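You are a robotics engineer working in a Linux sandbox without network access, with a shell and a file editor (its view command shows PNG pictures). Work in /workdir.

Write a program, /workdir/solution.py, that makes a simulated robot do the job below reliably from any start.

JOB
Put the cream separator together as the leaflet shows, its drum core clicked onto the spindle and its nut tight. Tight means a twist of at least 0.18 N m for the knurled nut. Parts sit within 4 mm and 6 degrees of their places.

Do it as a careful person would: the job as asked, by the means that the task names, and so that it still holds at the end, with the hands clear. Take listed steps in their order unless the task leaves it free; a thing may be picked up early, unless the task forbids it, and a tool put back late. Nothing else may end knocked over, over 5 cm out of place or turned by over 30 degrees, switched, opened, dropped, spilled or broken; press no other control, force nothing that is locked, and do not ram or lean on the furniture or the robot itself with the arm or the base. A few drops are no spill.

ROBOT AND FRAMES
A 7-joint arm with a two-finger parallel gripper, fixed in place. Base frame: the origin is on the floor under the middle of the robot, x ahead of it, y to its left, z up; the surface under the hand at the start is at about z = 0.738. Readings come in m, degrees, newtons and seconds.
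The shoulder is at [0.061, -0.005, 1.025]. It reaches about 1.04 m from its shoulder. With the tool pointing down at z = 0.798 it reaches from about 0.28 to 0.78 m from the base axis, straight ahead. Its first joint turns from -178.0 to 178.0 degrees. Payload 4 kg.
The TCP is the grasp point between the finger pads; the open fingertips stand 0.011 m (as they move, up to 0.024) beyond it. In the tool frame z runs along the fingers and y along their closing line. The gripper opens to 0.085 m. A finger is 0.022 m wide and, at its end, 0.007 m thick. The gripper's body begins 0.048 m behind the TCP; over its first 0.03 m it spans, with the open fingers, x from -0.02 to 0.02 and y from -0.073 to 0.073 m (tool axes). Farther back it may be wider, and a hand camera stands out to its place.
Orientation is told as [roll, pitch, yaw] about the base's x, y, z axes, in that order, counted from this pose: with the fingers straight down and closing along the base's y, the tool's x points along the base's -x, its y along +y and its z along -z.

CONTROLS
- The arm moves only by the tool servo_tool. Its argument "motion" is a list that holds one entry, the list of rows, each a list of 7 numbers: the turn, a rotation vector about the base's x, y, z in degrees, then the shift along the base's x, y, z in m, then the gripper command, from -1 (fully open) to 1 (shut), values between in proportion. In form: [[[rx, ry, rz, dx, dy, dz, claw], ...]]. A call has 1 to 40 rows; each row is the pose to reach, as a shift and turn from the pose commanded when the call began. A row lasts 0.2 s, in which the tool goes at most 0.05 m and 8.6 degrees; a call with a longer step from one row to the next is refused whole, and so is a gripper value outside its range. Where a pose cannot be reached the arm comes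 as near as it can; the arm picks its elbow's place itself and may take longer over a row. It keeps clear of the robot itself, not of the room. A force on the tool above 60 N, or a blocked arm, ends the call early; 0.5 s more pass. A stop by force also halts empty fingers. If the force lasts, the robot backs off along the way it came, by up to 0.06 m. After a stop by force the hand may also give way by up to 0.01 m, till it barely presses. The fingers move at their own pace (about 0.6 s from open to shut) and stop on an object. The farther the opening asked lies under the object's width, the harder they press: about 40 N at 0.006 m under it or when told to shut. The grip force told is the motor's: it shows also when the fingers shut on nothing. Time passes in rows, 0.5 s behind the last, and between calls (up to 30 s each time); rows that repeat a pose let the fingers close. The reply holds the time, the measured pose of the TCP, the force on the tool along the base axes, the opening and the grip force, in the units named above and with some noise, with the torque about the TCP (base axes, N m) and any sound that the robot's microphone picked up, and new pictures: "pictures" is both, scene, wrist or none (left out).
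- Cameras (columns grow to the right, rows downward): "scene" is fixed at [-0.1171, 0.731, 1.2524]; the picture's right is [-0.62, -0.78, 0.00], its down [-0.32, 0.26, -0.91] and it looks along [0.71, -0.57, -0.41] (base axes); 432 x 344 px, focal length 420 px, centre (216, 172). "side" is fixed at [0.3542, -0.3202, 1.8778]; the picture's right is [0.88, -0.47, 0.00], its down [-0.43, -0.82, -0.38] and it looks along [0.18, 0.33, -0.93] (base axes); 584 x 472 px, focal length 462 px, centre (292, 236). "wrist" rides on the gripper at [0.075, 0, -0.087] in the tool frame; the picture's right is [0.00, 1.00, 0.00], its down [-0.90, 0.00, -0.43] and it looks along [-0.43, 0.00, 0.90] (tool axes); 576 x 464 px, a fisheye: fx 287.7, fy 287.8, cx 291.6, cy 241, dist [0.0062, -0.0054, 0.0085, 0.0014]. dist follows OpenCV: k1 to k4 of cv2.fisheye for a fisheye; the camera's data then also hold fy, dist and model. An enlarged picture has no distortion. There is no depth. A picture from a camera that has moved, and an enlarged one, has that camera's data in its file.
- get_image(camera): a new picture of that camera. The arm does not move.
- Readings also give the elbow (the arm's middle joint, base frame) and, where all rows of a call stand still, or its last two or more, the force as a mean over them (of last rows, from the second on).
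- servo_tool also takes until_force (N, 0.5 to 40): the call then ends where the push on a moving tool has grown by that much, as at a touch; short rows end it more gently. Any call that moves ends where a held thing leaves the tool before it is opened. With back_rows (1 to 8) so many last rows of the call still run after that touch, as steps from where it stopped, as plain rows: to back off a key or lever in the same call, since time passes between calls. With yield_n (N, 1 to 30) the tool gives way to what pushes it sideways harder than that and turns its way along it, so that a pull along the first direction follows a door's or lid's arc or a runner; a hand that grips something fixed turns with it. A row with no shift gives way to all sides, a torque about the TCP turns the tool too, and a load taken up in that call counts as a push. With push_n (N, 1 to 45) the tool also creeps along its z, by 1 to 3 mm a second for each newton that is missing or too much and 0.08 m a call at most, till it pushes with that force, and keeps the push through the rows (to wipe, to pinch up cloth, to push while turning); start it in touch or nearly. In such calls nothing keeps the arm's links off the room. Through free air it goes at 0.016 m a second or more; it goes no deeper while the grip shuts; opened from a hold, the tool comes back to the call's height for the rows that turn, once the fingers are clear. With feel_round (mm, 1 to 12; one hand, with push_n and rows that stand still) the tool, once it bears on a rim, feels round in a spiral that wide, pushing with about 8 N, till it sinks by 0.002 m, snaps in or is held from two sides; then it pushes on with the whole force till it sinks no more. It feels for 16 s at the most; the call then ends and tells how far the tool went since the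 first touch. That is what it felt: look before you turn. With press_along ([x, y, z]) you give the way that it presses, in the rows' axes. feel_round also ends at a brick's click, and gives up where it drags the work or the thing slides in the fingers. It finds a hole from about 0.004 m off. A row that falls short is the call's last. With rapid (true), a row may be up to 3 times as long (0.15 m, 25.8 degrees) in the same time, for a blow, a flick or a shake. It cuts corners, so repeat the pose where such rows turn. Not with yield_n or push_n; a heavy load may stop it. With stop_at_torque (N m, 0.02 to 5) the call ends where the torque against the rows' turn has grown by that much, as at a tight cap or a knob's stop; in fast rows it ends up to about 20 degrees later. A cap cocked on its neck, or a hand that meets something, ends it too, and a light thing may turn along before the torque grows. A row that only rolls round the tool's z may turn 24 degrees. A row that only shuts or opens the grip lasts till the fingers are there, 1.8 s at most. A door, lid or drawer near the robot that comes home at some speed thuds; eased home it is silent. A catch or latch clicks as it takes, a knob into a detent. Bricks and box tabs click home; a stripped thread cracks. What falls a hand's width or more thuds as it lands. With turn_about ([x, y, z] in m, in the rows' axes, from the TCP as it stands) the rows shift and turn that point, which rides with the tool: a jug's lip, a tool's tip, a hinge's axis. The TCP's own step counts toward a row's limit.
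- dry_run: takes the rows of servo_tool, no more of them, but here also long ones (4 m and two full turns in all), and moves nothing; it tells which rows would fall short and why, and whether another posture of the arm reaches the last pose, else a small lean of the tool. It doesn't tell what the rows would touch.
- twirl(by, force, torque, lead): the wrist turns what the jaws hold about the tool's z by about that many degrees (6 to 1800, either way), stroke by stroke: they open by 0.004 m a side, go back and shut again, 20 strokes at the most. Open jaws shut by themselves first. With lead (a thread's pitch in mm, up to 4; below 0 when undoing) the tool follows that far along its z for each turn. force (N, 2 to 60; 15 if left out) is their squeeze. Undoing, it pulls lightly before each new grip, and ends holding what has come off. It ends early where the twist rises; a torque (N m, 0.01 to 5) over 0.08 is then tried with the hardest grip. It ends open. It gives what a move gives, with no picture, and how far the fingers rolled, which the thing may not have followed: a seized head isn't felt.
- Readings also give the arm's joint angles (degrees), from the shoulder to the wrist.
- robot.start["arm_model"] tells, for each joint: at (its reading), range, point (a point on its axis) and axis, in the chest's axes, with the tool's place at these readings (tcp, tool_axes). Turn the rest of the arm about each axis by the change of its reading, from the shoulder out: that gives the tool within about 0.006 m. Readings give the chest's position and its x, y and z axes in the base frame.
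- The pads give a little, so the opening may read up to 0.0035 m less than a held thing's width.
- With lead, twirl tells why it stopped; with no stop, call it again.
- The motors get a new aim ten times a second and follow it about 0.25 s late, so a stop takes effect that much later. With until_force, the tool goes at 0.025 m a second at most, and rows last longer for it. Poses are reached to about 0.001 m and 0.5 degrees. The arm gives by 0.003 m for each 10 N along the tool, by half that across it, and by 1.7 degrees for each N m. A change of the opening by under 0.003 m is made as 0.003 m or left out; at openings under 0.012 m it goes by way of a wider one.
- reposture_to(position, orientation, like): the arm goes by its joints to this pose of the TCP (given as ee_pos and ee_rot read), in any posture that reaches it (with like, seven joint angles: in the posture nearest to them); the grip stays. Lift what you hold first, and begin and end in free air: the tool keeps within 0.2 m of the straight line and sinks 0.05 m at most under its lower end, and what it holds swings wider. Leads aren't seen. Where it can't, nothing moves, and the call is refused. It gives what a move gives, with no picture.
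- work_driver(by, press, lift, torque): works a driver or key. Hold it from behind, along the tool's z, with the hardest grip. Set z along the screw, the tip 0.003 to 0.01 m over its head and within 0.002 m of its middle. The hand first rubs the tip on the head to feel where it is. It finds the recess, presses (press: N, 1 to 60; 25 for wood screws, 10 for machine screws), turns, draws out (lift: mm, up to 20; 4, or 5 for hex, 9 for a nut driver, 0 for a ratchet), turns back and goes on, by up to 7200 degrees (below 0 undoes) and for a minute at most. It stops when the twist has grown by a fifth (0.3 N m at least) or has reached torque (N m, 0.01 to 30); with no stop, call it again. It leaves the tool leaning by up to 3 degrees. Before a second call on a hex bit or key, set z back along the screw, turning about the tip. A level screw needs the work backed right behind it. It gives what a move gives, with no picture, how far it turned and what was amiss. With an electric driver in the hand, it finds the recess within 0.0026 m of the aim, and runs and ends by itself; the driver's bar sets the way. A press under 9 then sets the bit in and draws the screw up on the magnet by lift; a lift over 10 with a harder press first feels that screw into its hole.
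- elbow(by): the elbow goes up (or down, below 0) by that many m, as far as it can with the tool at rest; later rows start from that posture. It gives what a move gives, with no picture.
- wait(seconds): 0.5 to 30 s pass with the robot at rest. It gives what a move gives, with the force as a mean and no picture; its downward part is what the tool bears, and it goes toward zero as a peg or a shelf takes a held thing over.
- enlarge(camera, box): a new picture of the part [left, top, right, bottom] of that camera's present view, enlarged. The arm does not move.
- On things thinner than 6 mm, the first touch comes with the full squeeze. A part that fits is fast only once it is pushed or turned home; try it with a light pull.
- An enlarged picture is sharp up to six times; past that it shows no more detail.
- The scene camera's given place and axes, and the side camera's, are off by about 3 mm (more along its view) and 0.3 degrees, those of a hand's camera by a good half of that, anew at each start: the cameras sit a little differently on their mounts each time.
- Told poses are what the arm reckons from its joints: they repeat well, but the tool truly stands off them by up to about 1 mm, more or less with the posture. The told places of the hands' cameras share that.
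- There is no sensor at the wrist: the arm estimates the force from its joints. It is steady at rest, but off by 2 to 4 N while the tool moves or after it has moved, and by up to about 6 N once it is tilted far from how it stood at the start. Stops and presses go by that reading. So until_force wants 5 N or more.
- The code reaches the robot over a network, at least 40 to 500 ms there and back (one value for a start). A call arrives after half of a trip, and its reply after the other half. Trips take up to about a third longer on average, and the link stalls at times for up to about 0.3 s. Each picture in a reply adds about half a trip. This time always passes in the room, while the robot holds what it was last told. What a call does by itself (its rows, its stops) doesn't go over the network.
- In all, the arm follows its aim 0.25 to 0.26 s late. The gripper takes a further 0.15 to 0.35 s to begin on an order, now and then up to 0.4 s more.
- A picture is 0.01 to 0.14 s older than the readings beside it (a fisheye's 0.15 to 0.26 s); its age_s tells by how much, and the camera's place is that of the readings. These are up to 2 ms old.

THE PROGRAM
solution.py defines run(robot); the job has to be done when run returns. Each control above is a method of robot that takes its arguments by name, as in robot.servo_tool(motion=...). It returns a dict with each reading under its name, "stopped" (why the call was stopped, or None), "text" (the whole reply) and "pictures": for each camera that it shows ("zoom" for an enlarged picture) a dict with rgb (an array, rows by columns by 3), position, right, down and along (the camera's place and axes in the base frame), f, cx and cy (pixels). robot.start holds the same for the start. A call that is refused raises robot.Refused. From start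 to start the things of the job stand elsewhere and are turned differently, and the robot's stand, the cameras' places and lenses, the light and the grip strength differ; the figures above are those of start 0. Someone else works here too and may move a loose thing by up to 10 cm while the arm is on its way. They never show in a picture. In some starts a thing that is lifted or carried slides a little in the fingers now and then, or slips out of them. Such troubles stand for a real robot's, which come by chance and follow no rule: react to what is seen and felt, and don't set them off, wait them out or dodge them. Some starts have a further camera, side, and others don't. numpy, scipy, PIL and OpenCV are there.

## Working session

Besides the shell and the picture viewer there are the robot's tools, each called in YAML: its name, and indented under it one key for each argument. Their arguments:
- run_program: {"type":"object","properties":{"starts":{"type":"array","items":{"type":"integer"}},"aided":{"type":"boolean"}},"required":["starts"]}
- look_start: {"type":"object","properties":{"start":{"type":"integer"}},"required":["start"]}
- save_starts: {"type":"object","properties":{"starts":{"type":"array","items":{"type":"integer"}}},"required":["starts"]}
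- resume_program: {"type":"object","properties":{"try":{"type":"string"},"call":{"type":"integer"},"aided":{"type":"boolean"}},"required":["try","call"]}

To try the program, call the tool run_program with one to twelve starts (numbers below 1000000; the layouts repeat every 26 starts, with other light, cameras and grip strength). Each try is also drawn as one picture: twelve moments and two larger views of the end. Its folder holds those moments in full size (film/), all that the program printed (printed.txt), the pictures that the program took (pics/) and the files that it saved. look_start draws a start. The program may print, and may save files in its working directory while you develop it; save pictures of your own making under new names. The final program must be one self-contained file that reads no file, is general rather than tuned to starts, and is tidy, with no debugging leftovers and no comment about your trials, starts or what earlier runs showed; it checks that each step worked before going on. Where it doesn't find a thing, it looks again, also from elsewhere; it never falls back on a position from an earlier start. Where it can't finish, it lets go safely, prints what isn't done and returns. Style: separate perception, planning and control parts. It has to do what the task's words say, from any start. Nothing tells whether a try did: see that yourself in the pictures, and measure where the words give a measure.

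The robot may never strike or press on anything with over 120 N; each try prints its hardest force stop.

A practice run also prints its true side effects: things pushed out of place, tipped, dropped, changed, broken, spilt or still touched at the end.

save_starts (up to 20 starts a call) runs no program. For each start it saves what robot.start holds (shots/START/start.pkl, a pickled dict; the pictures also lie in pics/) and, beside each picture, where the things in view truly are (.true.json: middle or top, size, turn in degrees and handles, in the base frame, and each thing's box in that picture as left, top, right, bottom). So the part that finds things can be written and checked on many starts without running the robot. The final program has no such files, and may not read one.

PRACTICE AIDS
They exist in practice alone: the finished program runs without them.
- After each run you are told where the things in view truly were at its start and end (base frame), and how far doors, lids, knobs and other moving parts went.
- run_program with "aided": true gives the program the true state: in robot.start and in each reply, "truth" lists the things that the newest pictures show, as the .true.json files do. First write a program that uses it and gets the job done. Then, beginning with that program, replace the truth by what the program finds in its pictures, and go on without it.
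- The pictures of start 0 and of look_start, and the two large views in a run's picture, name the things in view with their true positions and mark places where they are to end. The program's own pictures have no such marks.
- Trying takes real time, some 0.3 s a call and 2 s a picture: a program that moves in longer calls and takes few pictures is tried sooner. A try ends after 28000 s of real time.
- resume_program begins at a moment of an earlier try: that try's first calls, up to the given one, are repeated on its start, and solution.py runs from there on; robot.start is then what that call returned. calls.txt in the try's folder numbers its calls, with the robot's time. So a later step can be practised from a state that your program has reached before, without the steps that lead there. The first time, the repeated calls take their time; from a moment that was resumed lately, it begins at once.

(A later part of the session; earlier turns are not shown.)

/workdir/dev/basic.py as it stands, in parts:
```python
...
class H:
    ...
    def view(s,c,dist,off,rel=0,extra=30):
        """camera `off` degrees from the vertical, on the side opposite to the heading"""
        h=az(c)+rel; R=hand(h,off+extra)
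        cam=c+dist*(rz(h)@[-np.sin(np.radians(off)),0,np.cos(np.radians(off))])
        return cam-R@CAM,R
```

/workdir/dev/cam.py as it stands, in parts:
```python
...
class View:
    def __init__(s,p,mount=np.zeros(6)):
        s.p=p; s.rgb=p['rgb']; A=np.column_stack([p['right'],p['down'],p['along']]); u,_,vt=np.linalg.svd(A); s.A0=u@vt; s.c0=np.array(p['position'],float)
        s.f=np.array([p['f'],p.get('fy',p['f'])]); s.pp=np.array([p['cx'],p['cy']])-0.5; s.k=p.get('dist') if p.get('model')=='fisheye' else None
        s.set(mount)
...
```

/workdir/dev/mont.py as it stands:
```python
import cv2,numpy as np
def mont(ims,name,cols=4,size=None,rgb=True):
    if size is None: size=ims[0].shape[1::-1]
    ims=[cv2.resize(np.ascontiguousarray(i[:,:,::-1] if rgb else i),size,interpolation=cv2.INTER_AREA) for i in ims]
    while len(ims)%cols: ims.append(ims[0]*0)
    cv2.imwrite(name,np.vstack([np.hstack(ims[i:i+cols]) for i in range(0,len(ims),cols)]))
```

View /workdir/my/t.jpg

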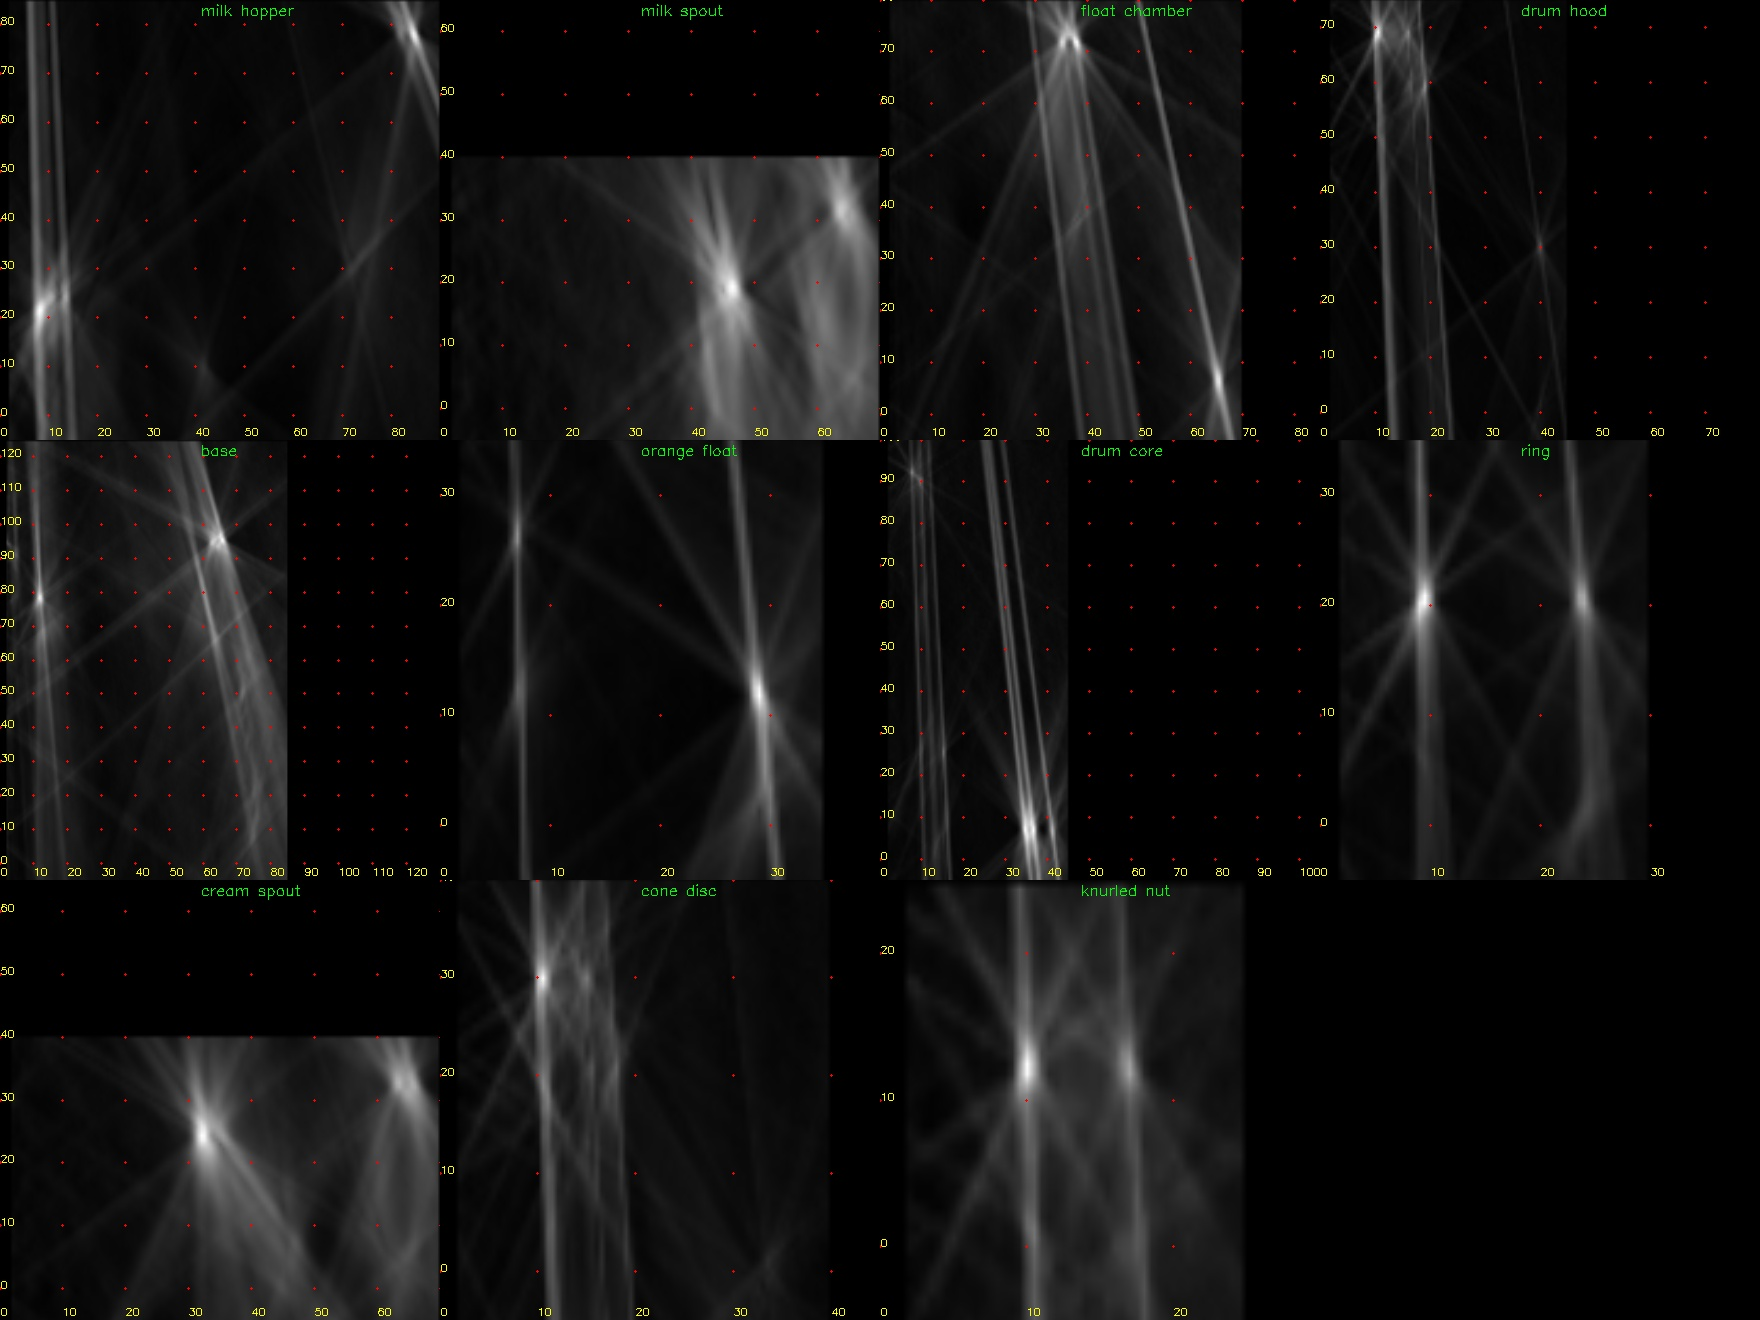

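View /workdir/my/t2.jpg

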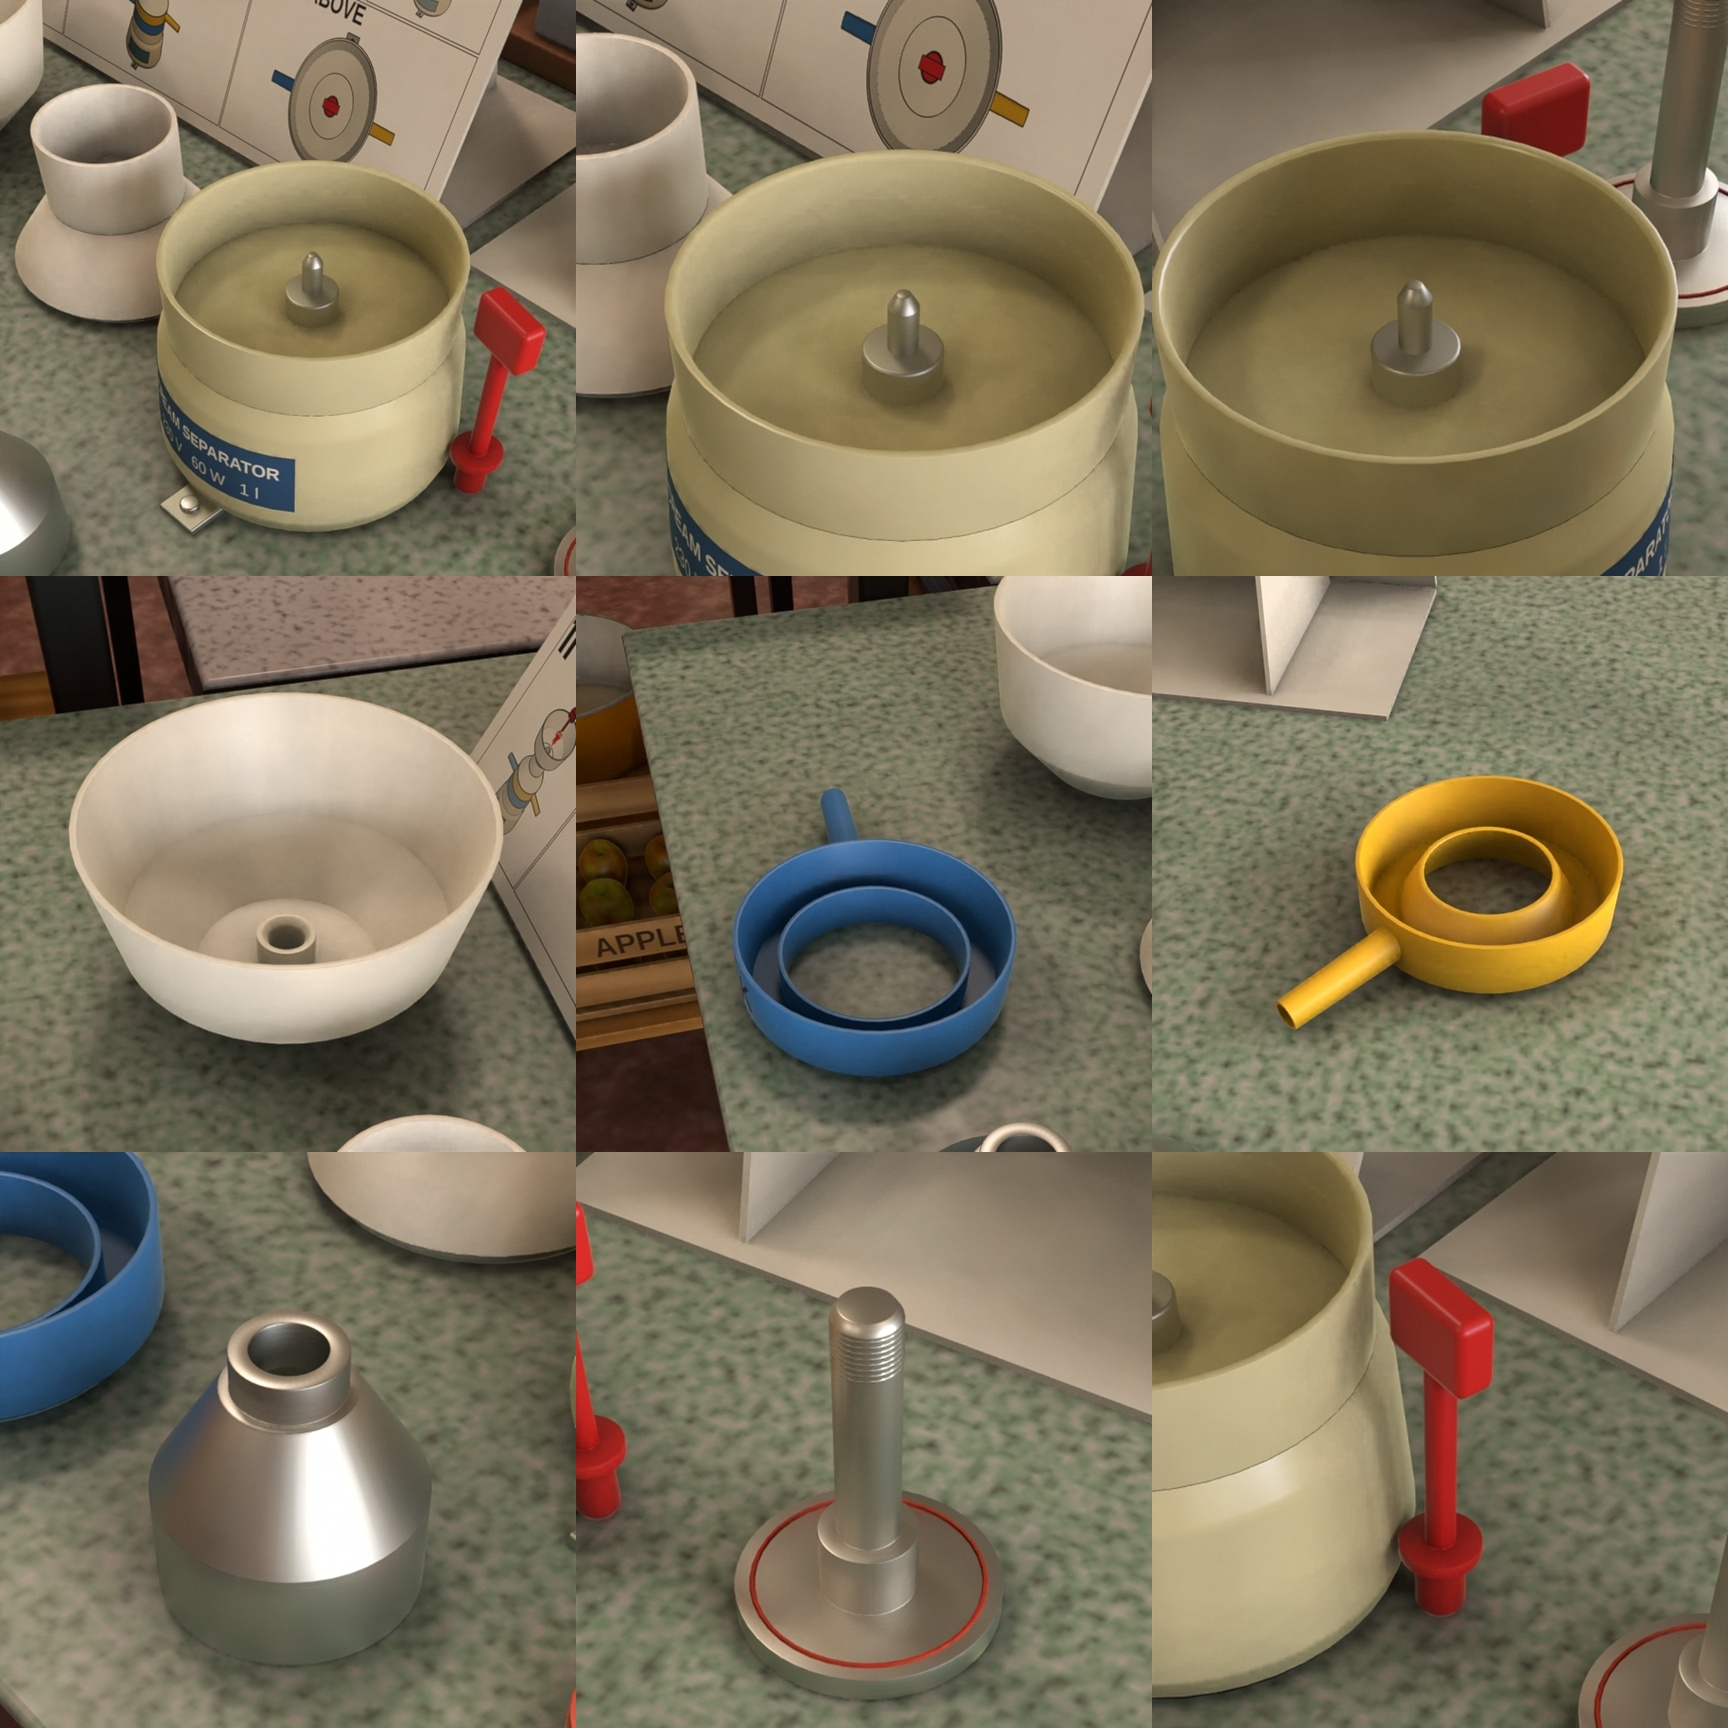

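```bash
mkdir -p /workdir/src; cd /workdir/src; cat > a_geometry.py <<'EOF'
"""Puts the cream separator together as its leaflet shows.

The file has five parts:
  models      poses, and the shapes of the parts and of the hand
  perception  finds those shapes in the pictures of the hand camera
  planning    chooses grasps and viewpoints that are in reach and touch nothing else
  control     moves the arm and the fingers
  job         the leaflet's steps, each checked before the next begins
Lengths are in metres and angles in degrees, but for the shape tables, which are in mm.
"""
import itertools
from dataclasses import dataclass, field

import cv2
import numpy as np
from scipy.spatial.transform import Rotation

# ----------------------------------------------------------------------------------------------
# Models
# ----------------------------------------------------------------------------------------------

MM = 0.001
X, Y, Z = np.eye(3)
SHOULDER = np.array([0.06, 0.0, 1.025])


def turn(axis, degrees):
    return Rotation.from_rotvec(np.radians(degrees) * np.asarray(axis, float)).as_matrix()


def unit(vectors):
    return vectors / (np.linalg.norm(vectors, axis=-1, keepdims=True) + 1e-12)


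def wrap(degrees, period=360.0):
    return (degrees + period / 2) % period - period / 2


def heading_of(vector):
    return float(np.degrees(np.arctan2(vector[1], vector[0])))


def angle_between(a, b):
    return float(np.degrees(np.arctan2(np.linalg.norm(np.cross(a, b)), np.dot(a, b))))


def swing(a, b):
    """The shortest rotation that takes direction a to direction b."""
    return turn(unit(np.cross(a, b)), angle_between(a, b))


def bearing(point):
    """The direction in which a point lies, seen from the shoulder."""
    return heading_of(point - SHOULDER)


def polar(radius, degrees, height):
    return np.append(SHOULDER[:2] + radius * turn(Z, degrees)[:2, 0], height)


def level_distance(a, b):
    return float(np.hypot(a[0] - b[0], a[1] - b[1]))


class Pose:
    """A place p and axes R."""

    def __init__(self, p=(0, 0, 0), R=None):
        self.p = np.array(p, float)
        self.R = np.eye(3) if R is None else R

    def __call__(self, points):
        return np.asarray(points) @ self.R.T + self.p

    def __mul__(self, other):
        return Pose(self(other.p), self.R @ other.R)

    def local(self, points):
        return (np.asarray(points) - self.p) @ self.R

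    def inverse(self):
        return Pose(-self.p @ self.R, self.R.T)

    def shifted(self, shift):
        return Pose(self.p + shift, self.R)

    def at_height(self, height):
        return Pose([self.p[0], self.p[1], height], self.R)

    def turned(self, rotation, about):
        return Pose(about + rotation @ (self.p - about), rotation @ self.R)

    def nudged(self, step, about):
        """Turned by the rotation vector step[3:] (radians) and shifted by step[:3]."""
        return self.turned(Rotation.from_rotvec(step[3:]).as_matrix(), about).shifted(step[:3])

    @property
    def yaw(self):
        return heading_of(self.R[:, 0])

    @property
    def tilt(self):
        return angle_between(self.R[:, 2], Z)


def line_points(a, b):
    """Points along a straight edge, and the edge's direction at each."""
    count = max(2, int(np.linalg.norm(b - a) / (2 * MM)))
    share = (np.arange(count)[:, None] + 0.5) / count
    return a + share * (b - a), np.tile(unit(b - a), (count, 1))


class Lathe:
    """A solid of revolution. Its section is (radius, height) in mm, listed anticlockwise."""

    CELL = 0.25 * MM
    MARGIN = 20 * MM

    def __init__(self, section, marks=(), pose=None):
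        self.section = np.array(section, float) * MM
        self.pose = pose or Pose()
        before = self.section - np.roll(self.section, 1, 0)
        after = np.roll(self.section, -1, 0) - self.section
        bend = unit(before)[:, 0] * unit(after)[:, 1] - unit(before)[:, 1] * unit(after)[:, 0]
        self.rims = [*self.section[(bend > 0.5) & (self.section[:, 0] > 0)],
                     *(np.array(mark) * MM for mark in marks)]
        self.corner = self.section.max(0) + self.MARGIN
        cells = np.rint((self.section + [0, self.MARGIN]) / self.CELL).astype(np.int32)
        columns, rows = cells.max(0) + round(self.MARGIN / self.CELL) + 2
        filled = cv2.fillPoly(np.zeros((rows, columns), np.uint8), [cells], 1)
        outside = cv2.distanceTransform(1 - filled, cv2.DIST_L2, 5)
        inside = cv2.distanceTransform(filled, cv2.DIST_L2, 5) - filled
        self.distances = (outside - inside) * self.CELL

    def distance(self, points):
        """Distance from the surface, below zero inside."""
        local = self.pose.local(points)
        radius, height = np.hypot(local[..., 0], local[..., 1]), local[..., 2]
        r, h = np.minimum(radius, self.corner[0]), np.clip(height, -self.MARGIN, self.corner[1])
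        rows, columns = np.rint((h + self.MARGIN) / self.CELL), np.rint(r / self.CELL)
        near = self.distances[rows.astype(int), columns.astype(int)]
        return near + np.hypot(radius - r, height - h)

    def edges(self, eye):
        """Points and directions of the rims, and of the flanks as seen from the eye."""
        eye = self.pose.local(eye)
        pieces = []
        for radius, height in self.rims:
            angles = np.linspace(0, 2 * np.pi, int(30 + 1.3 * radius / MM), endpoint=False)
            out = np.column_stack([np.cos(angles), np.sin(angles), 0 * angles])
            pieces.append((radius * out + height * Z, np.cross(Z, out)))
        for (r0, z0), (r1, z1) in zip(self.section, self.section[1:]):
            if z1 - z0 < 6 * MM:
                continue
            cosine = (r0 + (r1 - r0) * (eye[2] - z0) / (z1 - z0)) / (np.hypot(*eye[:2]) + 1e-9)
            for side in (-1, 1) if abs(cosine) < 0.9 else ():
                out = turn(Z, heading_of(eye) + side * np.degrees(np.arccos(cosine)))[:, 0]
                pieces.append(line_points(r0 * out + z0 * Z, r1 * out + z1 * Z))
        points, directions = (np.vstack(column) for column in zip(*pieces))
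        return self.pose(points), directions @ self.pose.R.T


class Block:
    """A box between two corners, in mm."""

    def __init__(self, low, high):
        self.low, self.high = np.minimum(low, high) * MM, np.maximum(low, high) * MM
        self.corners = np.array(list(itertools.product(*zip(self.low, self.high))))

    def distance(self, points):
        beyond = np.maximum(self.low - points, points - self.high)
        return np.linalg.norm(np.maximum(beyond, 0), axis=-1) + np.minimum(beyond.max(-1), 0)

    def edges(self, eye):
        """The edges of the outline: those between a face that the eye sees and one it doesn't."""
        pieces = []
        for a, b in itertools.combinations(self.corners, 2):
            seen = np.where(a == self.low, eye < self.low, eye > self.high)
            if np.sum(a != b) == 1 and np.sum(seen[a == b]) == 1:
                pieces.append(line_points(a + 0.1 * (b - a), b + 0.1 * (a - b)))
        return tuple(np.vstack(column) for column in zip(*pieces))

    def skin(self, spacing):
        axes = [np.linspace(a, b, int((b - a) / spacing) + 2) for a, b in zip(self.low, self.high)]
        points = np.array(list(itertools.product(*axes)))
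        return points[self.distance(points) > -1e-6]


@dataclass(eq=False)
class Shape:
    """A kind of part, with its origin in the middle of its foot."""

    name: str
    solids: list
    signature: tuple        # height and radii, in mm, of the rims by which it is spotted
    colour: str = None
    period: float = None    # the turn after which it looks the same; None for a round part
    radius: float = field(init=False)
    height: float = field(init=False)

    def __post_init__(self):
        self.points = np.vstack([solid.edges(np.array([0.1, 0.3, 1]))[0] for solid in self.solids])
        self.radius = self.solids[0].section[:, 0].max()
        self.height = self.points[:, 2].max()

    def distance(self, points):
        return np.min([solid.distance(points) for solid in self.solids], axis=0)


@dataclass(eq=False)
class Thing:
    """A part at a pose, and how well the pictures bear that out (0 to 1)."""

    shape: Shape
    pose: Pose
    match: float = 0.0

    @property
    def middle(self):
        return self.pose(self.shape.height / 2 * Z)

    @property
    def points(self):
        return self.pose(self.shape.points)

    def distance(self, points):
        return self.shape.distance(self.pose.local(points))

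    def hides(self, points, eye):
        """For each point, whether this thing stands between it and the eye."""
        size = np.linalg.norm(self.points - self.middle, axis=1).max()
        ways = unit(eye - points)
        nearest = np.sum((self.middle - points) * ways, axis=1)
        close = np.linalg.norm(points + nearest[:, None] * ways - self.middle, axis=1) < size
        close &= nearest > -size
        steps = np.maximum(nearest[close, None] - size, MM) + np.arange(0, 2 * size, 1.5 * MM)
        hidden = np.zeros(len(points), bool)
        samples = points[close, None] + steps[..., None] * ways[close, None]
        hidden[close] = self.distance(samples).min(1) < -0.3 * MM
        return hidden

    def outline(self, eye, others=()):
        """The edge points that show from the eye, with their directions."""
        pieces = [solid.edges(self.pose.local(eye)) for solid in self.shape.solids]
        points, directions = (np.vstack(column) for column in zip(*pieces))
        points, directions = self.pose(points), directions @ self.pose.R.T
        for thing in (self, *others):
            shown = ~thing.hides(points, eye)
            points, directions = points[shown], directions[shown]
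        return points, directions


EOF
cat > b_shapes.py <<'EOF'
SPOUT_WALL = [(60, 5), (60, 0), (62, 0), (62, 5), (66, 5), (66, 32), (63.5, 32), (63.5, 7)]
SPOUT_TUBE = Lathe([(6.5, 0), (8.5, 0), (8.5, 64), (6.5, 64)],
                   pose=Pose([65 * MM, 0, 20 * MM], turn(Y, 97)))

HOUSING = Shape("motor housing", [Lathe(
    [(0, 0), (73, 0), (75, 5), (72, 54), (66, 66), (66, 96), (63, 96), (63, 66), (11.5, 66),
     (11.5, 78), (4.5, 78), (4.5, 94), (2, 98), (0, 98)])], (96, [63, 66]))
CORE = Shape("drum core", [Lathe(
    [(0, 0), (41, 0), (41, 7), (15, 7), (15, 26), (9.7, 26), (9.7, 90), (7.5, 93), (0, 93)],
    marks=[(34.5, 7), (36.5, 7)])], (7, [34, 37, 41]))
DISC = Shape("cone disc", [Lathe(
    [(26, 0), (34, 0), (18, 20), (15, 20), (15, 30), (10.5, 30), (10.5, 19.5)])],
    (30, [10.5, 15]))
HOOD = Shape("drum hood", [Lathe(
    [(37, 0), (40, 0), (40, 30), (19, 59), (16, 59), (16, 69), (10.5, 69), (10.5, 57), (37, 28)])],
    (69, [10.5, 16]))
NUT = Shape("knurled nut", [Lathe([(10, 0), (17, 0), (17, 12), (10, 12)])],
            (12, [10, 17]), "yellow")
MILK_SPOUT = Shape("milk spout", [Lathe(
    SPOUT_WALL + [(46.5, 7), (46.5, 20), (44, 20), (44, 5)]), SPOUT_TUBE],
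    (32, [63, 66]), "blue", 360)
CREAM_SPOUT = Shape("cream spout", [Lathe(
    SPOUT_WALL + [(47, 7), (34, 25), (32, 25), (44, 5)]), SPOUT_TUBE],
    (32, [63, 66]), "yellow", 360)
CHAMBER = Shape("float chamber", [Lathe(
    [(0, 0), (62, 0), (62, 5), (66, 5), (66, 6.5), (38, 38), (38, 72), (35, 72), (35, 40),
     (0, 40)])], (72, [35, 38]))
FLOAT = Shape("orange float", [Lathe([(0, 0), (29, 0), (29, 12), (7, 12), (7, 26), (0, 26)])],
              (12, [29]), "red")
HOPPER = Shape("milk hopper", [Lathe(
    [(8, 0), (33, 0), (33, 6), (42, 6), (74, 28), (85, 78), (82.5, 78), (71.5, 30), (41, 9),
     (13, 9), (13, 24), (9.5, 24), (8, 22)])], (78, [85]))
STOPPER = Shape("red stopper", [Lathe(
    [(0, 0), (7.5, 0), (7.5, 16), (12.5, 16), (12.5, 20), (4.5, 20), (4.5, 80), (0, 80)]),
    Block((-16, -6, 76), (16, 6, 98))], None, "red", 180)
STAND = Shape("wooden stand", [Lathe([(9.5, 0), (24, 0), (24, 20), (9.5, 20)])], (20, [9.5, 24]))

FULL_OPENING = 0.085
CAMERA = Pose([0.075, 0, -0.087], turn(Y, -25.5) @ turn(Z, 90))


def fingertip(opening):
    """How far the fingertips stand beyond the TCP: the fingers swing forward as they shut."""
    return float(np.sqrt(0.0575 ** 2 - (opening / 2 - 0.0055) ** 2) - 0.033)


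def finger_blocks(opening):
    """Pads, knuckles and links of both fingers, in the tool frame."""
    pad, tip = opening / 2 / MM, fingertip(opening) / MM
    spans = [(11, pad, pad + 8, tip - 38, tip),
             (14, pad + 1, pad + 20, tip - 46, tip - 35),
             (20, pad + 1, pad + 31, tip - 60, tip - 42),
             (20, min(pad, 12), max(pad + 31, 52), -85, tip - 60)]
    return [Block((-half, side * inner, back), (half, side * outer, front))
            for half, inner, outer, back, front in spans for side in (-1, 1)]


PALM = Block((-38, -43, -140), (38, 43, -64))
WRIST_BLOCKS = [Block((38, -26, -125), (100, 26, -75)), Block((-46, -46, -310), (46, 46, -140)),
                Block((46, -48, -185), (85, 48, -140))]


EOF
cat > c_perception.py <<'EOF'
# ----------------------------------------------------------------------------------------------
# Perception
# ----------------------------------------------------------------------------------------------

SHIFTS, TURNS = np.eye(6)[:3], np.eye(6)[3:]


def colour_share(rgb, colour):
    """How much each colour value is of the named hue, from 0 to 1, whatever its brightness."""
    red, green, blue = np.moveaxis(rgb / (rgb.max(-1, keepdims=True) + 8.0), -1, 0)
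    if colour == "blue":
        amount = np.minimum(blue - red - 0.15, 2 * (blue - green) + 0.2)
    elif colour == "yellow":
        amount = np.minimum(np.minimum(red, green) - blue - 0.2, red - blue - 0.35)
    else:
        amount = red - np.maximum(green, blue) - 0.35
    return np.clip(amount / 0.2, 0, 1).astype(np.float32)


class Lens:
    """Maps points in a camera's own frame to pixels."""

    def __init__(self, picture):
        self.focal = np.array([picture["f"], picture.get("fy", picture["f"])])
        self.centre = np.array([picture["cx"], picture["cy"]]) - 0.5
        self.fisheye = picture["dist"] if picture.get("model") == "fisheye" else None
        self.size = np.array(picture["rgb"].shape[1::-1])

    def __call__(self, points):
        across, depth = points[..., :2], points[..., 2:]
        if self.fisheye is None:
            return self.centre + self.focal * across / np.maximum(depth, 5 * MM)
        off_axis = np.hypot(across[..., :1], across[..., 1:]) + 1e-9
        angle = np.arctan2(off_axis, depth)
        bent = angle * np.polyval([*self.fisheye[::-1], 1], angle ** 2)
        return self.centre + self.focal * across * bent / off_axis


class View:
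    """One picture of the hand camera. mount is the camera's true pose in its told frame."""

    def __init__(self, picture, opening, mount):
        left, _, right = np.linalg.svd(
            np.column_stack([picture["right"], picture["down"], picture["along"]]))
        self.told = Pose(picture["position"], left @ right)
        self.camera = self.told * mount
        self.lens = Lens(picture)
        self.rgb = picture["rgb"].astype(np.float32)
        self.tones = np.sqrt(self.rgb * 110 / np.percentile(self.rgb, 60).clip(50, 200) + 10)
        self.clear = self._clear_of_hand(opening, CAMERA * mount)
        self._fields = {}

    def _clear_of_hand(self, opening, camera):
        clear = np.ones(self.rgb.shape[:2], np.uint8)
        if self.lens.fisheye is not None:
            clear = cv2.circle(0 * clear, self.lens.centre.astype(int).tolist(),
                               int(1.08 * self.lens.focal[0]), 1, -1)
        for block in (*finger_blocks(opening), PALM):
            grown = Block(block.low / MM - 1, block.high / MM + 1)
            pixels = self.lens(camera.local(grown.corners)).astype(np.int32)
            cv2.fillConvexPoly(clear, cv2.convexHull(pixels), 0)
        return clear

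    def project(self, points):
        return self.lens(self.camera.local(points))

    def pixel_size(self, point):
        """What one pixel spans at that point."""
        across = self.camera.R[:, 0] * MM
        return MM / np.linalg.norm(self.project(point + across) - self.project(point))

    @staticmethod
    def sample(image, pixels):
        grid = np.asarray(pixels, np.float32).reshape(len(pixels), -1, 2)
        values = cv2.remap(image, grid, None, cv2.INTER_LINEAR) if len(grid) else image[:0]
        return values.reshape(pixels.shape[:-1] + image.shape[2:])

    def shows(self, points):
        return self.sample(self.clear, self.project(points)) > 0

    def field(self, blur):
        blur = round(2 * blur) / 2
        if blur not in self._fields:
            self._fields[blur] = edge_field(self.tones, blur) * self.clear[..., None]
        return self._fields[blur]


def edge_field(tones, blur, faint=0.5):
    """Cosine and sine of twice the gradient's angle, near zero where the gradient is faint."""
    smooth = cv2.GaussianBlur(tones, (0, 0), blur)
    gx, gy = (cv2.Sobel(smooth, -1, *order, scale=blur * 0.3) for order in ((1, 0), (0, 1)))
    xx, yy, xy = (np.einsum("ijk,ijk->ij", a, b) for a, b in ((gx, gx), (gy, gy), (gx, gy)))
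    return np.dstack([xx - yy, 2 * xy]) / (xx + yy + faint ** 2)[..., None]


def motion_rates(view, points, about):
    """How the points' pixels move with a small shift and turn: an array of (point, 2, 6)."""
    pixels = view.project(points)
    by_shift = np.stack([view.project(points + 1e-5 * axis) - pixels for axis in (X, Y, Z)], -1)
    by_shift /= 1e-5
    return np.concatenate([by_shift, np.cross((points - about)[:, None], by_shift)], -1)


class Trace:
    """A thing's outline laid over one view, and the edges that the picture has near it."""

    def __init__(self, thing, view, others=()):
        points, directions = thing.outline(view.camera.p, others)
        shown = view.shows(points)
        self.view = view
        self.points = thing.pose.local(points[shown])
        self.directions = directions[shown] @ thing.pose.R
        self.pixel = view.pixel_size(thing.middle)
        self.lay(thing)

    def lay(self, thing):
        points = thing.pose(self.points)
        self.pixels = self.view.project(points)
        self.rates = motion_rates(self.view, points, thing.middle)
        along = unit(np.einsum("nij,nj->ni", self.rates[..., :3], self.directions @ thing.pose.R.T))
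        self.normals = along[:, ::-1] * [1, -1]
        self.slopes = np.einsum("ni,nij->nj", self.normals, self.rates) * self.pixel

    def votes(self, steps, spacing):
        """For each trial step, how well the picture's edges line up with the moved outline."""
        some = slice(None, None, 1 + len(self.points) // 250)
        pixels = self.pixels[some] + np.einsum("nij,sj->sni", self.rates[some], steps)
        found = View.sample(self.view.field(max(1.0, 0.4 * spacing / self.pixel)), pixels)
        nx, ny = self.normals[some].T
        agreement = found[..., 0] * (nx * nx - ny * ny) + found[..., 1] * 2 * nx * ny
        return agreement.mean(1) * len(self.points)

    def gaps(self, span):
        """For each outline point, the way along its normal to an edge: infinite if none is near."""
        reach = int(np.ceil(span / self.pixel)) + 2
        offsets = np.arange(-reach - 3, reach + 4)
        pixels = self.pixels[:, None] + offsets[:, None] * self.normals[:, None]
        aside = 1.5 * self.normals[:, None, ::-1] * [1, -1]
        left, mid, right = (View.sample(self.view.tones, pixels + k * aside) for k in (-1, 0, 1))
        line = (left + mid + right) / 3
        across = np.linalg.norm(line[:, 4:] + line[:, 3:-1] - line[:, 1:-3] - line[:, :-4], axis=-1)
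        along = 2 * np.linalg.norm(right - left, axis=-1)[:, 3:-3]
        before, strength, after = across[:, :-2], across[:, 1:-1], across[:, 2:]
        peak = (strength >= before) & (strength > after) & (strength > np.maximum(0.7, 1.5 * along))
        places = offsets[3:-3] + 0.5 * (after - before) / (2 * strength - before - after + 1e-6)
        places = np.where(peak, places * self.pixel, np.inf)
        worth = np.sqrt(strength) * np.exp(-(places / max(span, 2 * self.pixel)) ** 2 * 2)
        return places[np.arange(len(places)), worth.argmax(1)]

    def equations(self, span):
        """Weighted linear equations for the step that brings the outline onto the edges."""
        gaps = self.gaps(span)
        near = np.isfinite(gaps)
        weights = 1 / (1 + (gaps[near] / max(0.4 * span, 0.7 * self.pixel)) ** 2)
        weights /= max(self.pixel, 0.2 * MM)
        return self.slopes[near] * weights[:, None], gaps[near] * weights

    def hits(self):
        limit = max(0.4 * MM, 0.8 * self.pixel)
        return np.abs(self.gaps(limit)) < limit


def lay_over(thing, views, others=()):
    traces = [Trace(thing, view, others) for view in views]
    return [trace for trace in traces if len(trace.points) > 20]


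def settle(thing, traces, freedoms):
    """Moves the thing, in the ways that it is free to move, until its outline lies on the edges."""
    for span in (1.2 * MM, 1.2 * MM, 0.8 * MM, 0.8 * MM, 0.5 * MM, 0.5 * MM):
        for trace in traces:
            trace.lay(thing)
        slopes, gaps = (np.concatenate(column)
                        for column in zip(*(trace.equations(span) for trace in traces)))
        slopes = slopes @ freedoms.T
        damping = freedoms @ np.diag([1 / MM] * 3 + [1 / 0.03] * 3) ** 2 @ freedoms.T
        step = np.linalg.solve(slopes.T @ slopes + damping, slopes.T @ gaps) @ freedoms
        thing = Thing(thing.shape, thing.pose.nudged(step, thing.middle))
    for trace in traces:
        trace.lay(thing)
    thing.match = float(np.concatenate([trace.hits() for trace in traces]).mean())
    return thing


def fit(guess, views, freedoms, search=(), others=(), spacing=MM):
    """The pose near a guess that matches the views best.

    search lists the motions, each as long as it may be, that are combed through first.
    """
    traces = lay_over(guess, views, others)
    if not traces:
        return Thing(guess.shape, guess.pose)
    if not len(search):
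        return settle(guess, traces, freedoms)
    grids = []
    for motion in search:
        travel = max(np.percentile(np.abs(trace.slopes @ motion), 90) for trace in traces)
        grids.append(np.linspace(-1, 1, 2 * int(np.ceil(travel / spacing)) + 1))
    shares = np.array(list(itertools.product(*grids)))
    steps = shares @ np.array(search)
    votes = sum(trace.votes(steps, spacing) for trace in traces)
    cells = shares * [(len(grid) - 1) / 2 for grid in grids]
    fits = []
    for _ in range(3):
        best = votes.argmax()
        start = Thing(guess.shape, guess.pose.nudged(steps[best], guess.middle))
        fits.append(settle(start, traces, freedoms))
        votes[np.abs(cells - cells[best]).max(1) < 1.5] = -np.inf
    best = max(fits, key=lambda thing: thing.match)
    return fit(best, views, freedoms, others=others)


EOF
cd ../dev; cat > lib.py <<'EOF'
import glob,pickle,time
for _f in sorted(glob.glob('/workdir/src/[a-y]_*.py')): exec(compile(open(_f).read(),_f,'exec'))
from mont import mont
def mountpose(m): return Pose(np.array(m[:3])*1e-3,Rotation.from_rotvec(np.array(m[3:])*1e-3).as_matrix())
def draw(view,things,others=(),scale=1):
    im=cv2.resize(view.rgb.astype(np.uint8),None,fx=scale,fy=scale,interpolation=cv2.INTER_CUBIC)
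    for t in things:
        for tr in lay_over(t,[view],[o for o in others if o is not t]):
            for p,h in zip(tr.pixels,tr.hits()): cv2.circle(im,(int((p[0]+.5)*scale*8-4),int((p[1]+.5)*scale*8-4)),7,(0,255,0) if h else (255,0,255),-1,cv2.LINE_AA,3)
    return im
EOF
cat > prof.py <<'EOF'
from lib import *
import sys
M0=mountpose([1.48,0.76,0.72,-0.78,-2.92,1.94])
L=pickle.load(open('../runs/007_start0/log.pkl','rb')); CC=pickle.load(open('centres0.pkl','rb')); CC['red stopper']=[.7025,.014]
for l in pickle.load(open('../runs/005_start0/log.pkl','rb')): l['zoom']['name']=l['name']; L.append(l['zoom'])
S={'base':HOUSING,'ring':STAND,**{s.name:s for s in (CORE,DISC,HOOD,NUT,MILK_SPOUT,CREAM_SPOUT,CHAMBER,FLOAT,HOPPER,STOPPER)}}
yaw={'milk spout':98,'cream spout':155,'red stopper':-92}
ims=[]
for n,s in S.items():
    if len(sys.argv)>1 and n not in sys.argv[1:]: continue
    V=[View(p,.085,M0) for p in L if p['name']==n]
    t0=time.time()
    fr=np.vstack([SHIFTS,TURNS[2:]]) if n in yaw else SHIFTS
    t=fit(Thing(s,Pose([*CC[n],.738],turn(Z,yaw.get(n,0)))),V,fr,SHIFTS[:2]*.003)
    print(n,np.round(t.pose.p*1e3,1),round(t.pose.yaw,1),round(t.match,2),'%.1fs'%(time.time()-t0))
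    eq={};out=[]
    for v in V:
        d=unit(t.middle-v.camera.p); a=unit(np.cross(d,v.camera.R[:,1])); f=np.zeros((2,6)); f[0,:3]=a; f[1,:3]=np.cross(d,a)
        u=fit(t,[v],f); out.append('%.2f/%.2f'%(np.linalg.norm(u.pose.p-t.pose.p)*1e3,u.match))
        tr=Trace(u,v); g=tr.gaps(1.2*MM)
        for k,(r,z) in enumerate(s.solids[0].rims):
            m=(abs(np.hypot(*tr.points[:,:2].T)-r)<1e-6)&(abs(tr.points[:,2]-z)<1e-6)
            rad=unit(tr.points[m]*[1,1,0])@u.pose.R.T
            eq.setdefault(k,[]).append(np.c_[(tr.slopes[m,:3]*rad).sum(1),tr.slopes[m,2],g[m]])
        if v is V[1] or v is V[3 if n!='base' else 6]: ims.append(draw(v,[u]))
    print('   ',*out)
    for k,e in eq.items():
        e=np.vstack(e); N=len(e); e=e[np.isfinite(e[:,2])]
        if len(e)<15: continue
        x=np.zeros(2)
        for _ in range(10):
            w=1/(1+((e[:,2]-e[:,:2]@x)/.0003)**2); x=np.linalg.lstsq(e[:,:2]*w[:,None],e[:,2]*w,rcond=None)[0]
        print('    ',np.round(s.solids[0].rims[k]*1e3,1),'->',np.round((s.solids[0].rims[k]+x+[0,t.pose.p[2]-.738])*1e3,1),N,'%.2f'%((w>.5).sum()/N))
mont(ims,'../my/t.jpg',6 if len(ims)>8 else 3,(330,330) if len(ims)>8 else None)
EOF
python3 prof.py
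```

```text
base [656.5  89.4 737.1] 0.0 0.49 0.8s
    0.31/0.72 0.19/0.91 0.08/0.47 0.27/0.61 0.07/0.50 0.26/0.58 0.41/0.40 0.17/0.48 0.18/0.68 0.26/0.89 0.57/0.64 0.60/0.85 0.19/0.42 0.10/0.55 0.29/0.43
     [73.  0.] -> [72.2 -1.8] 127 0.14
     [66. 96.] -> [65.8 95.3] 1195 0.83
     [63. 96.] -> [62.9 94.6] 1192 0.65
     [11.5 78. ] -> [11.6 77.3] 619 0.61
     [ 4.5 94. ] -> [ 4.5 91.5] 485 0.43
     [ 2. 98.] -> [ 2.  96.9] 480 0.23
ring [ 629.3 -157.4  738.2] 0.0 0.86 0.1s
    0.26/0.95 0.06/0.86 0.17/0.90 0.26/0.88 0.14/0.91 0.42/0.99
     [9.5 0. ] -> [9.6 4.1] 116 0.59
     [24.  0.] -> [23.9  0.5] 126 0.90
     [24. 20.] -> [23.9 20.2] 366 0.95
     [ 9.5 20. ] -> [ 9.5 20.2] 252 0.98
drum core [732.9 -78.2 738.4] 0.0 0.75 0.2s
    0.11/1.00 0.06/0.88 0.80/0.88 0.34/0.79 0.19/0.83
     [41.  0.] -> [41.  0.] 159 0.84
     [41.  7.] -> [40.9  7.3] 386 0.93
     [15. 26.] -> [15.  26.3] 199 0.86
     [ 9.7 90. ] -> [ 9.5 90.3] 190 0.71
     [ 7.5 93. ] -> [ 7.5 92.6] 195 0.71
     [34.5  7. ] -> [34.6  7.6] 337 0.99
     [36.5  7. ] -> [36.4  7.5] 354 0.95
cone disc [ 518.5 -270.9  737.9] 0.0 0.73 0.2s
    0.38/0.90 0.25/0.86 0.67/0.91 0.09/0.75 0.24/0.81 0.50/0.84
     [34.  0.] -> [33.9 -0.2] 405 0.62
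     [18. 20.] -> [17.9 20.1] 259 0.81
     [15. 30.] -> [14.9 29.9] 294 0.95
     [10.5 30. ] -> [10.5 29.9] 258 0.99
     [10.5 19.5] -> [10.6 18.7] 154 0.73
drum hood [484.5 109.1 738.4] 0.0 0.79 0.2s
    0.09/0.92 0.27/0.84 0.26/0.92 0.52/0.82 0.30/0.85
     [37.  0.] -> [37.2  0. ] 17 0.88
     [40.  0.] -> [39.9  1.2] 114 0.80
     [40. 30.] -> [39.9 30.5] 385 0.80
     [19. 59.] -> [18.9 59.3] 225 0.96
     [16. 69.] -> [15.8 69.2] 250 0.84
     [10.5 69. ] -> [10.5 69.3] 215 0.93
     [10.5 57. ] -> [10.5 57.3] 136 0.69
knurled nut [ 557.  -391.3  737.9] 0.0 0.78 0.1s
    0.27/0.70 0.38/0.85 0.25/0.86 0.21/0.87 0.15/0.92
     [10.  0.] -> [10.5  0. ] 105 0.74
     [17.  0.] -> [16.9  0.1] 113 0.70
     [17. 12.] -> [16.9 11.9] 260 0.98
     [10. 12.] -> [10.1 11.9] 215 1.00
milk spout [440.2 267.3 737.9] 98.0 0.6 0.4s
    0.16/0.63 0.36/0.72 0.23/0.71 0.11/0.52 0.19/0.68
     [60.  0.] -> [59.9  5.7] 122 0.75
     [62.  0.] -> [62.3  1.9] 37 0.41
     [66.  5.] -> [66.   6.7] 132 0.91
     [66. 32.] -> [65.8 32.1] 575 0.76
     [63.5 32. ] -> [63.4 32. ] 560 0.81
     [46.5 20. ] -> [46.4 19.9] 450 0.94
     [44. 20.] -> [43.9 19.9] 435 0.80
     [44.  5.] -> [43.4  5.9] 324 0.32
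cream spout [ 743.6 -342.7  737.9] 155.3 0.48 0.3s
    0.29/0.63 0.05/0.52 0.12/0.56 0.17/0.45 0.48/0.49
     [60.  0.] -> [59.6  2.2] 59 0.14
     [62.  0.] -> [61.3 -0.1] 60 0.25
     [66.  5.] -> [65.9  6.3] 181 0.82
     [66. 32.] -> [65.9 31.9] 575 0.86
     [63.5 32. ] -> [63.4 32. ] 560 0.75
     [34. 25.] -> [33.8 25. ] 370 0.30
     [32. 25.] -> [32.2 23.8] 355 0.91
     [44.  5.] -> [42.5  7.5] 85 0.12
float chamber [638.7 264.2 737.7] 0.0 0.55 0.2s
    0.23/0.57 0.18/0.68 0.22/0.62 0.04/0.53 0.18/0.57
     [62.  0.] -> [58.1 -4.8] 57 0.09
     [66.  5.] -> [65.4  6.3] 396 0.73
     [66.   6.5] -> [65.4  6.4] 455 0.81
     [38. 72.] -> [37.9 71.8] 395 0.89
     [35. 72.] -> [35.2 71.8] 375 0.78
orange float [547.6  -1.1 738.1] 0.0 0.87 0.1s
    0.06/1.00 0.24/0.84 0.11/0.95 0.37/0.79 0.26/1.00
     [29.  0.] -> [28.8  0.3] 101 0.64
     [29. 12.] -> [28.9 12. ] 335 0.96
     [ 7. 26.] -> [ 6.9 26. ] 195 0.86
milk hopper [592.9 446.2 737.5] 0.0 0.49 0.2s
    0.27/0.73 0.15/0.59 0.16/0.57 0.31/0.36 0.28/0.53
     [8. 0.] -> [8.3 0.7] 66 0.95
     [74. 28.] -> [73.9 27.1] 101 0.13
     [85. 78.] -> [84.9 77.6] 700 0.83
     [82.5 78. ] -> [82.1 77.7] 685 0.59
     [13. 24.] -> [13.3 23.5] 230 0.88
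     [ 9.5 24. ] -> [ 9.9 24.5] 210 0.30
     [ 8. 22.] -> [ 8.3 21. ] 184 0.77
red stopper [703.1  13.9 738.5] -90.9 0.44 0.1s
    0.04/0.86 0.79/0.61 0.25/0.16 0.14/0.46 0.05/0.48
     [7.5 0. ] -> [7.3 0. ] 73 0.42
     [12.5 16. ] -> [12.7 17.3] 134 0.33
     [12.5 20. ] -> [12.6 20.7] 190 0.46
```

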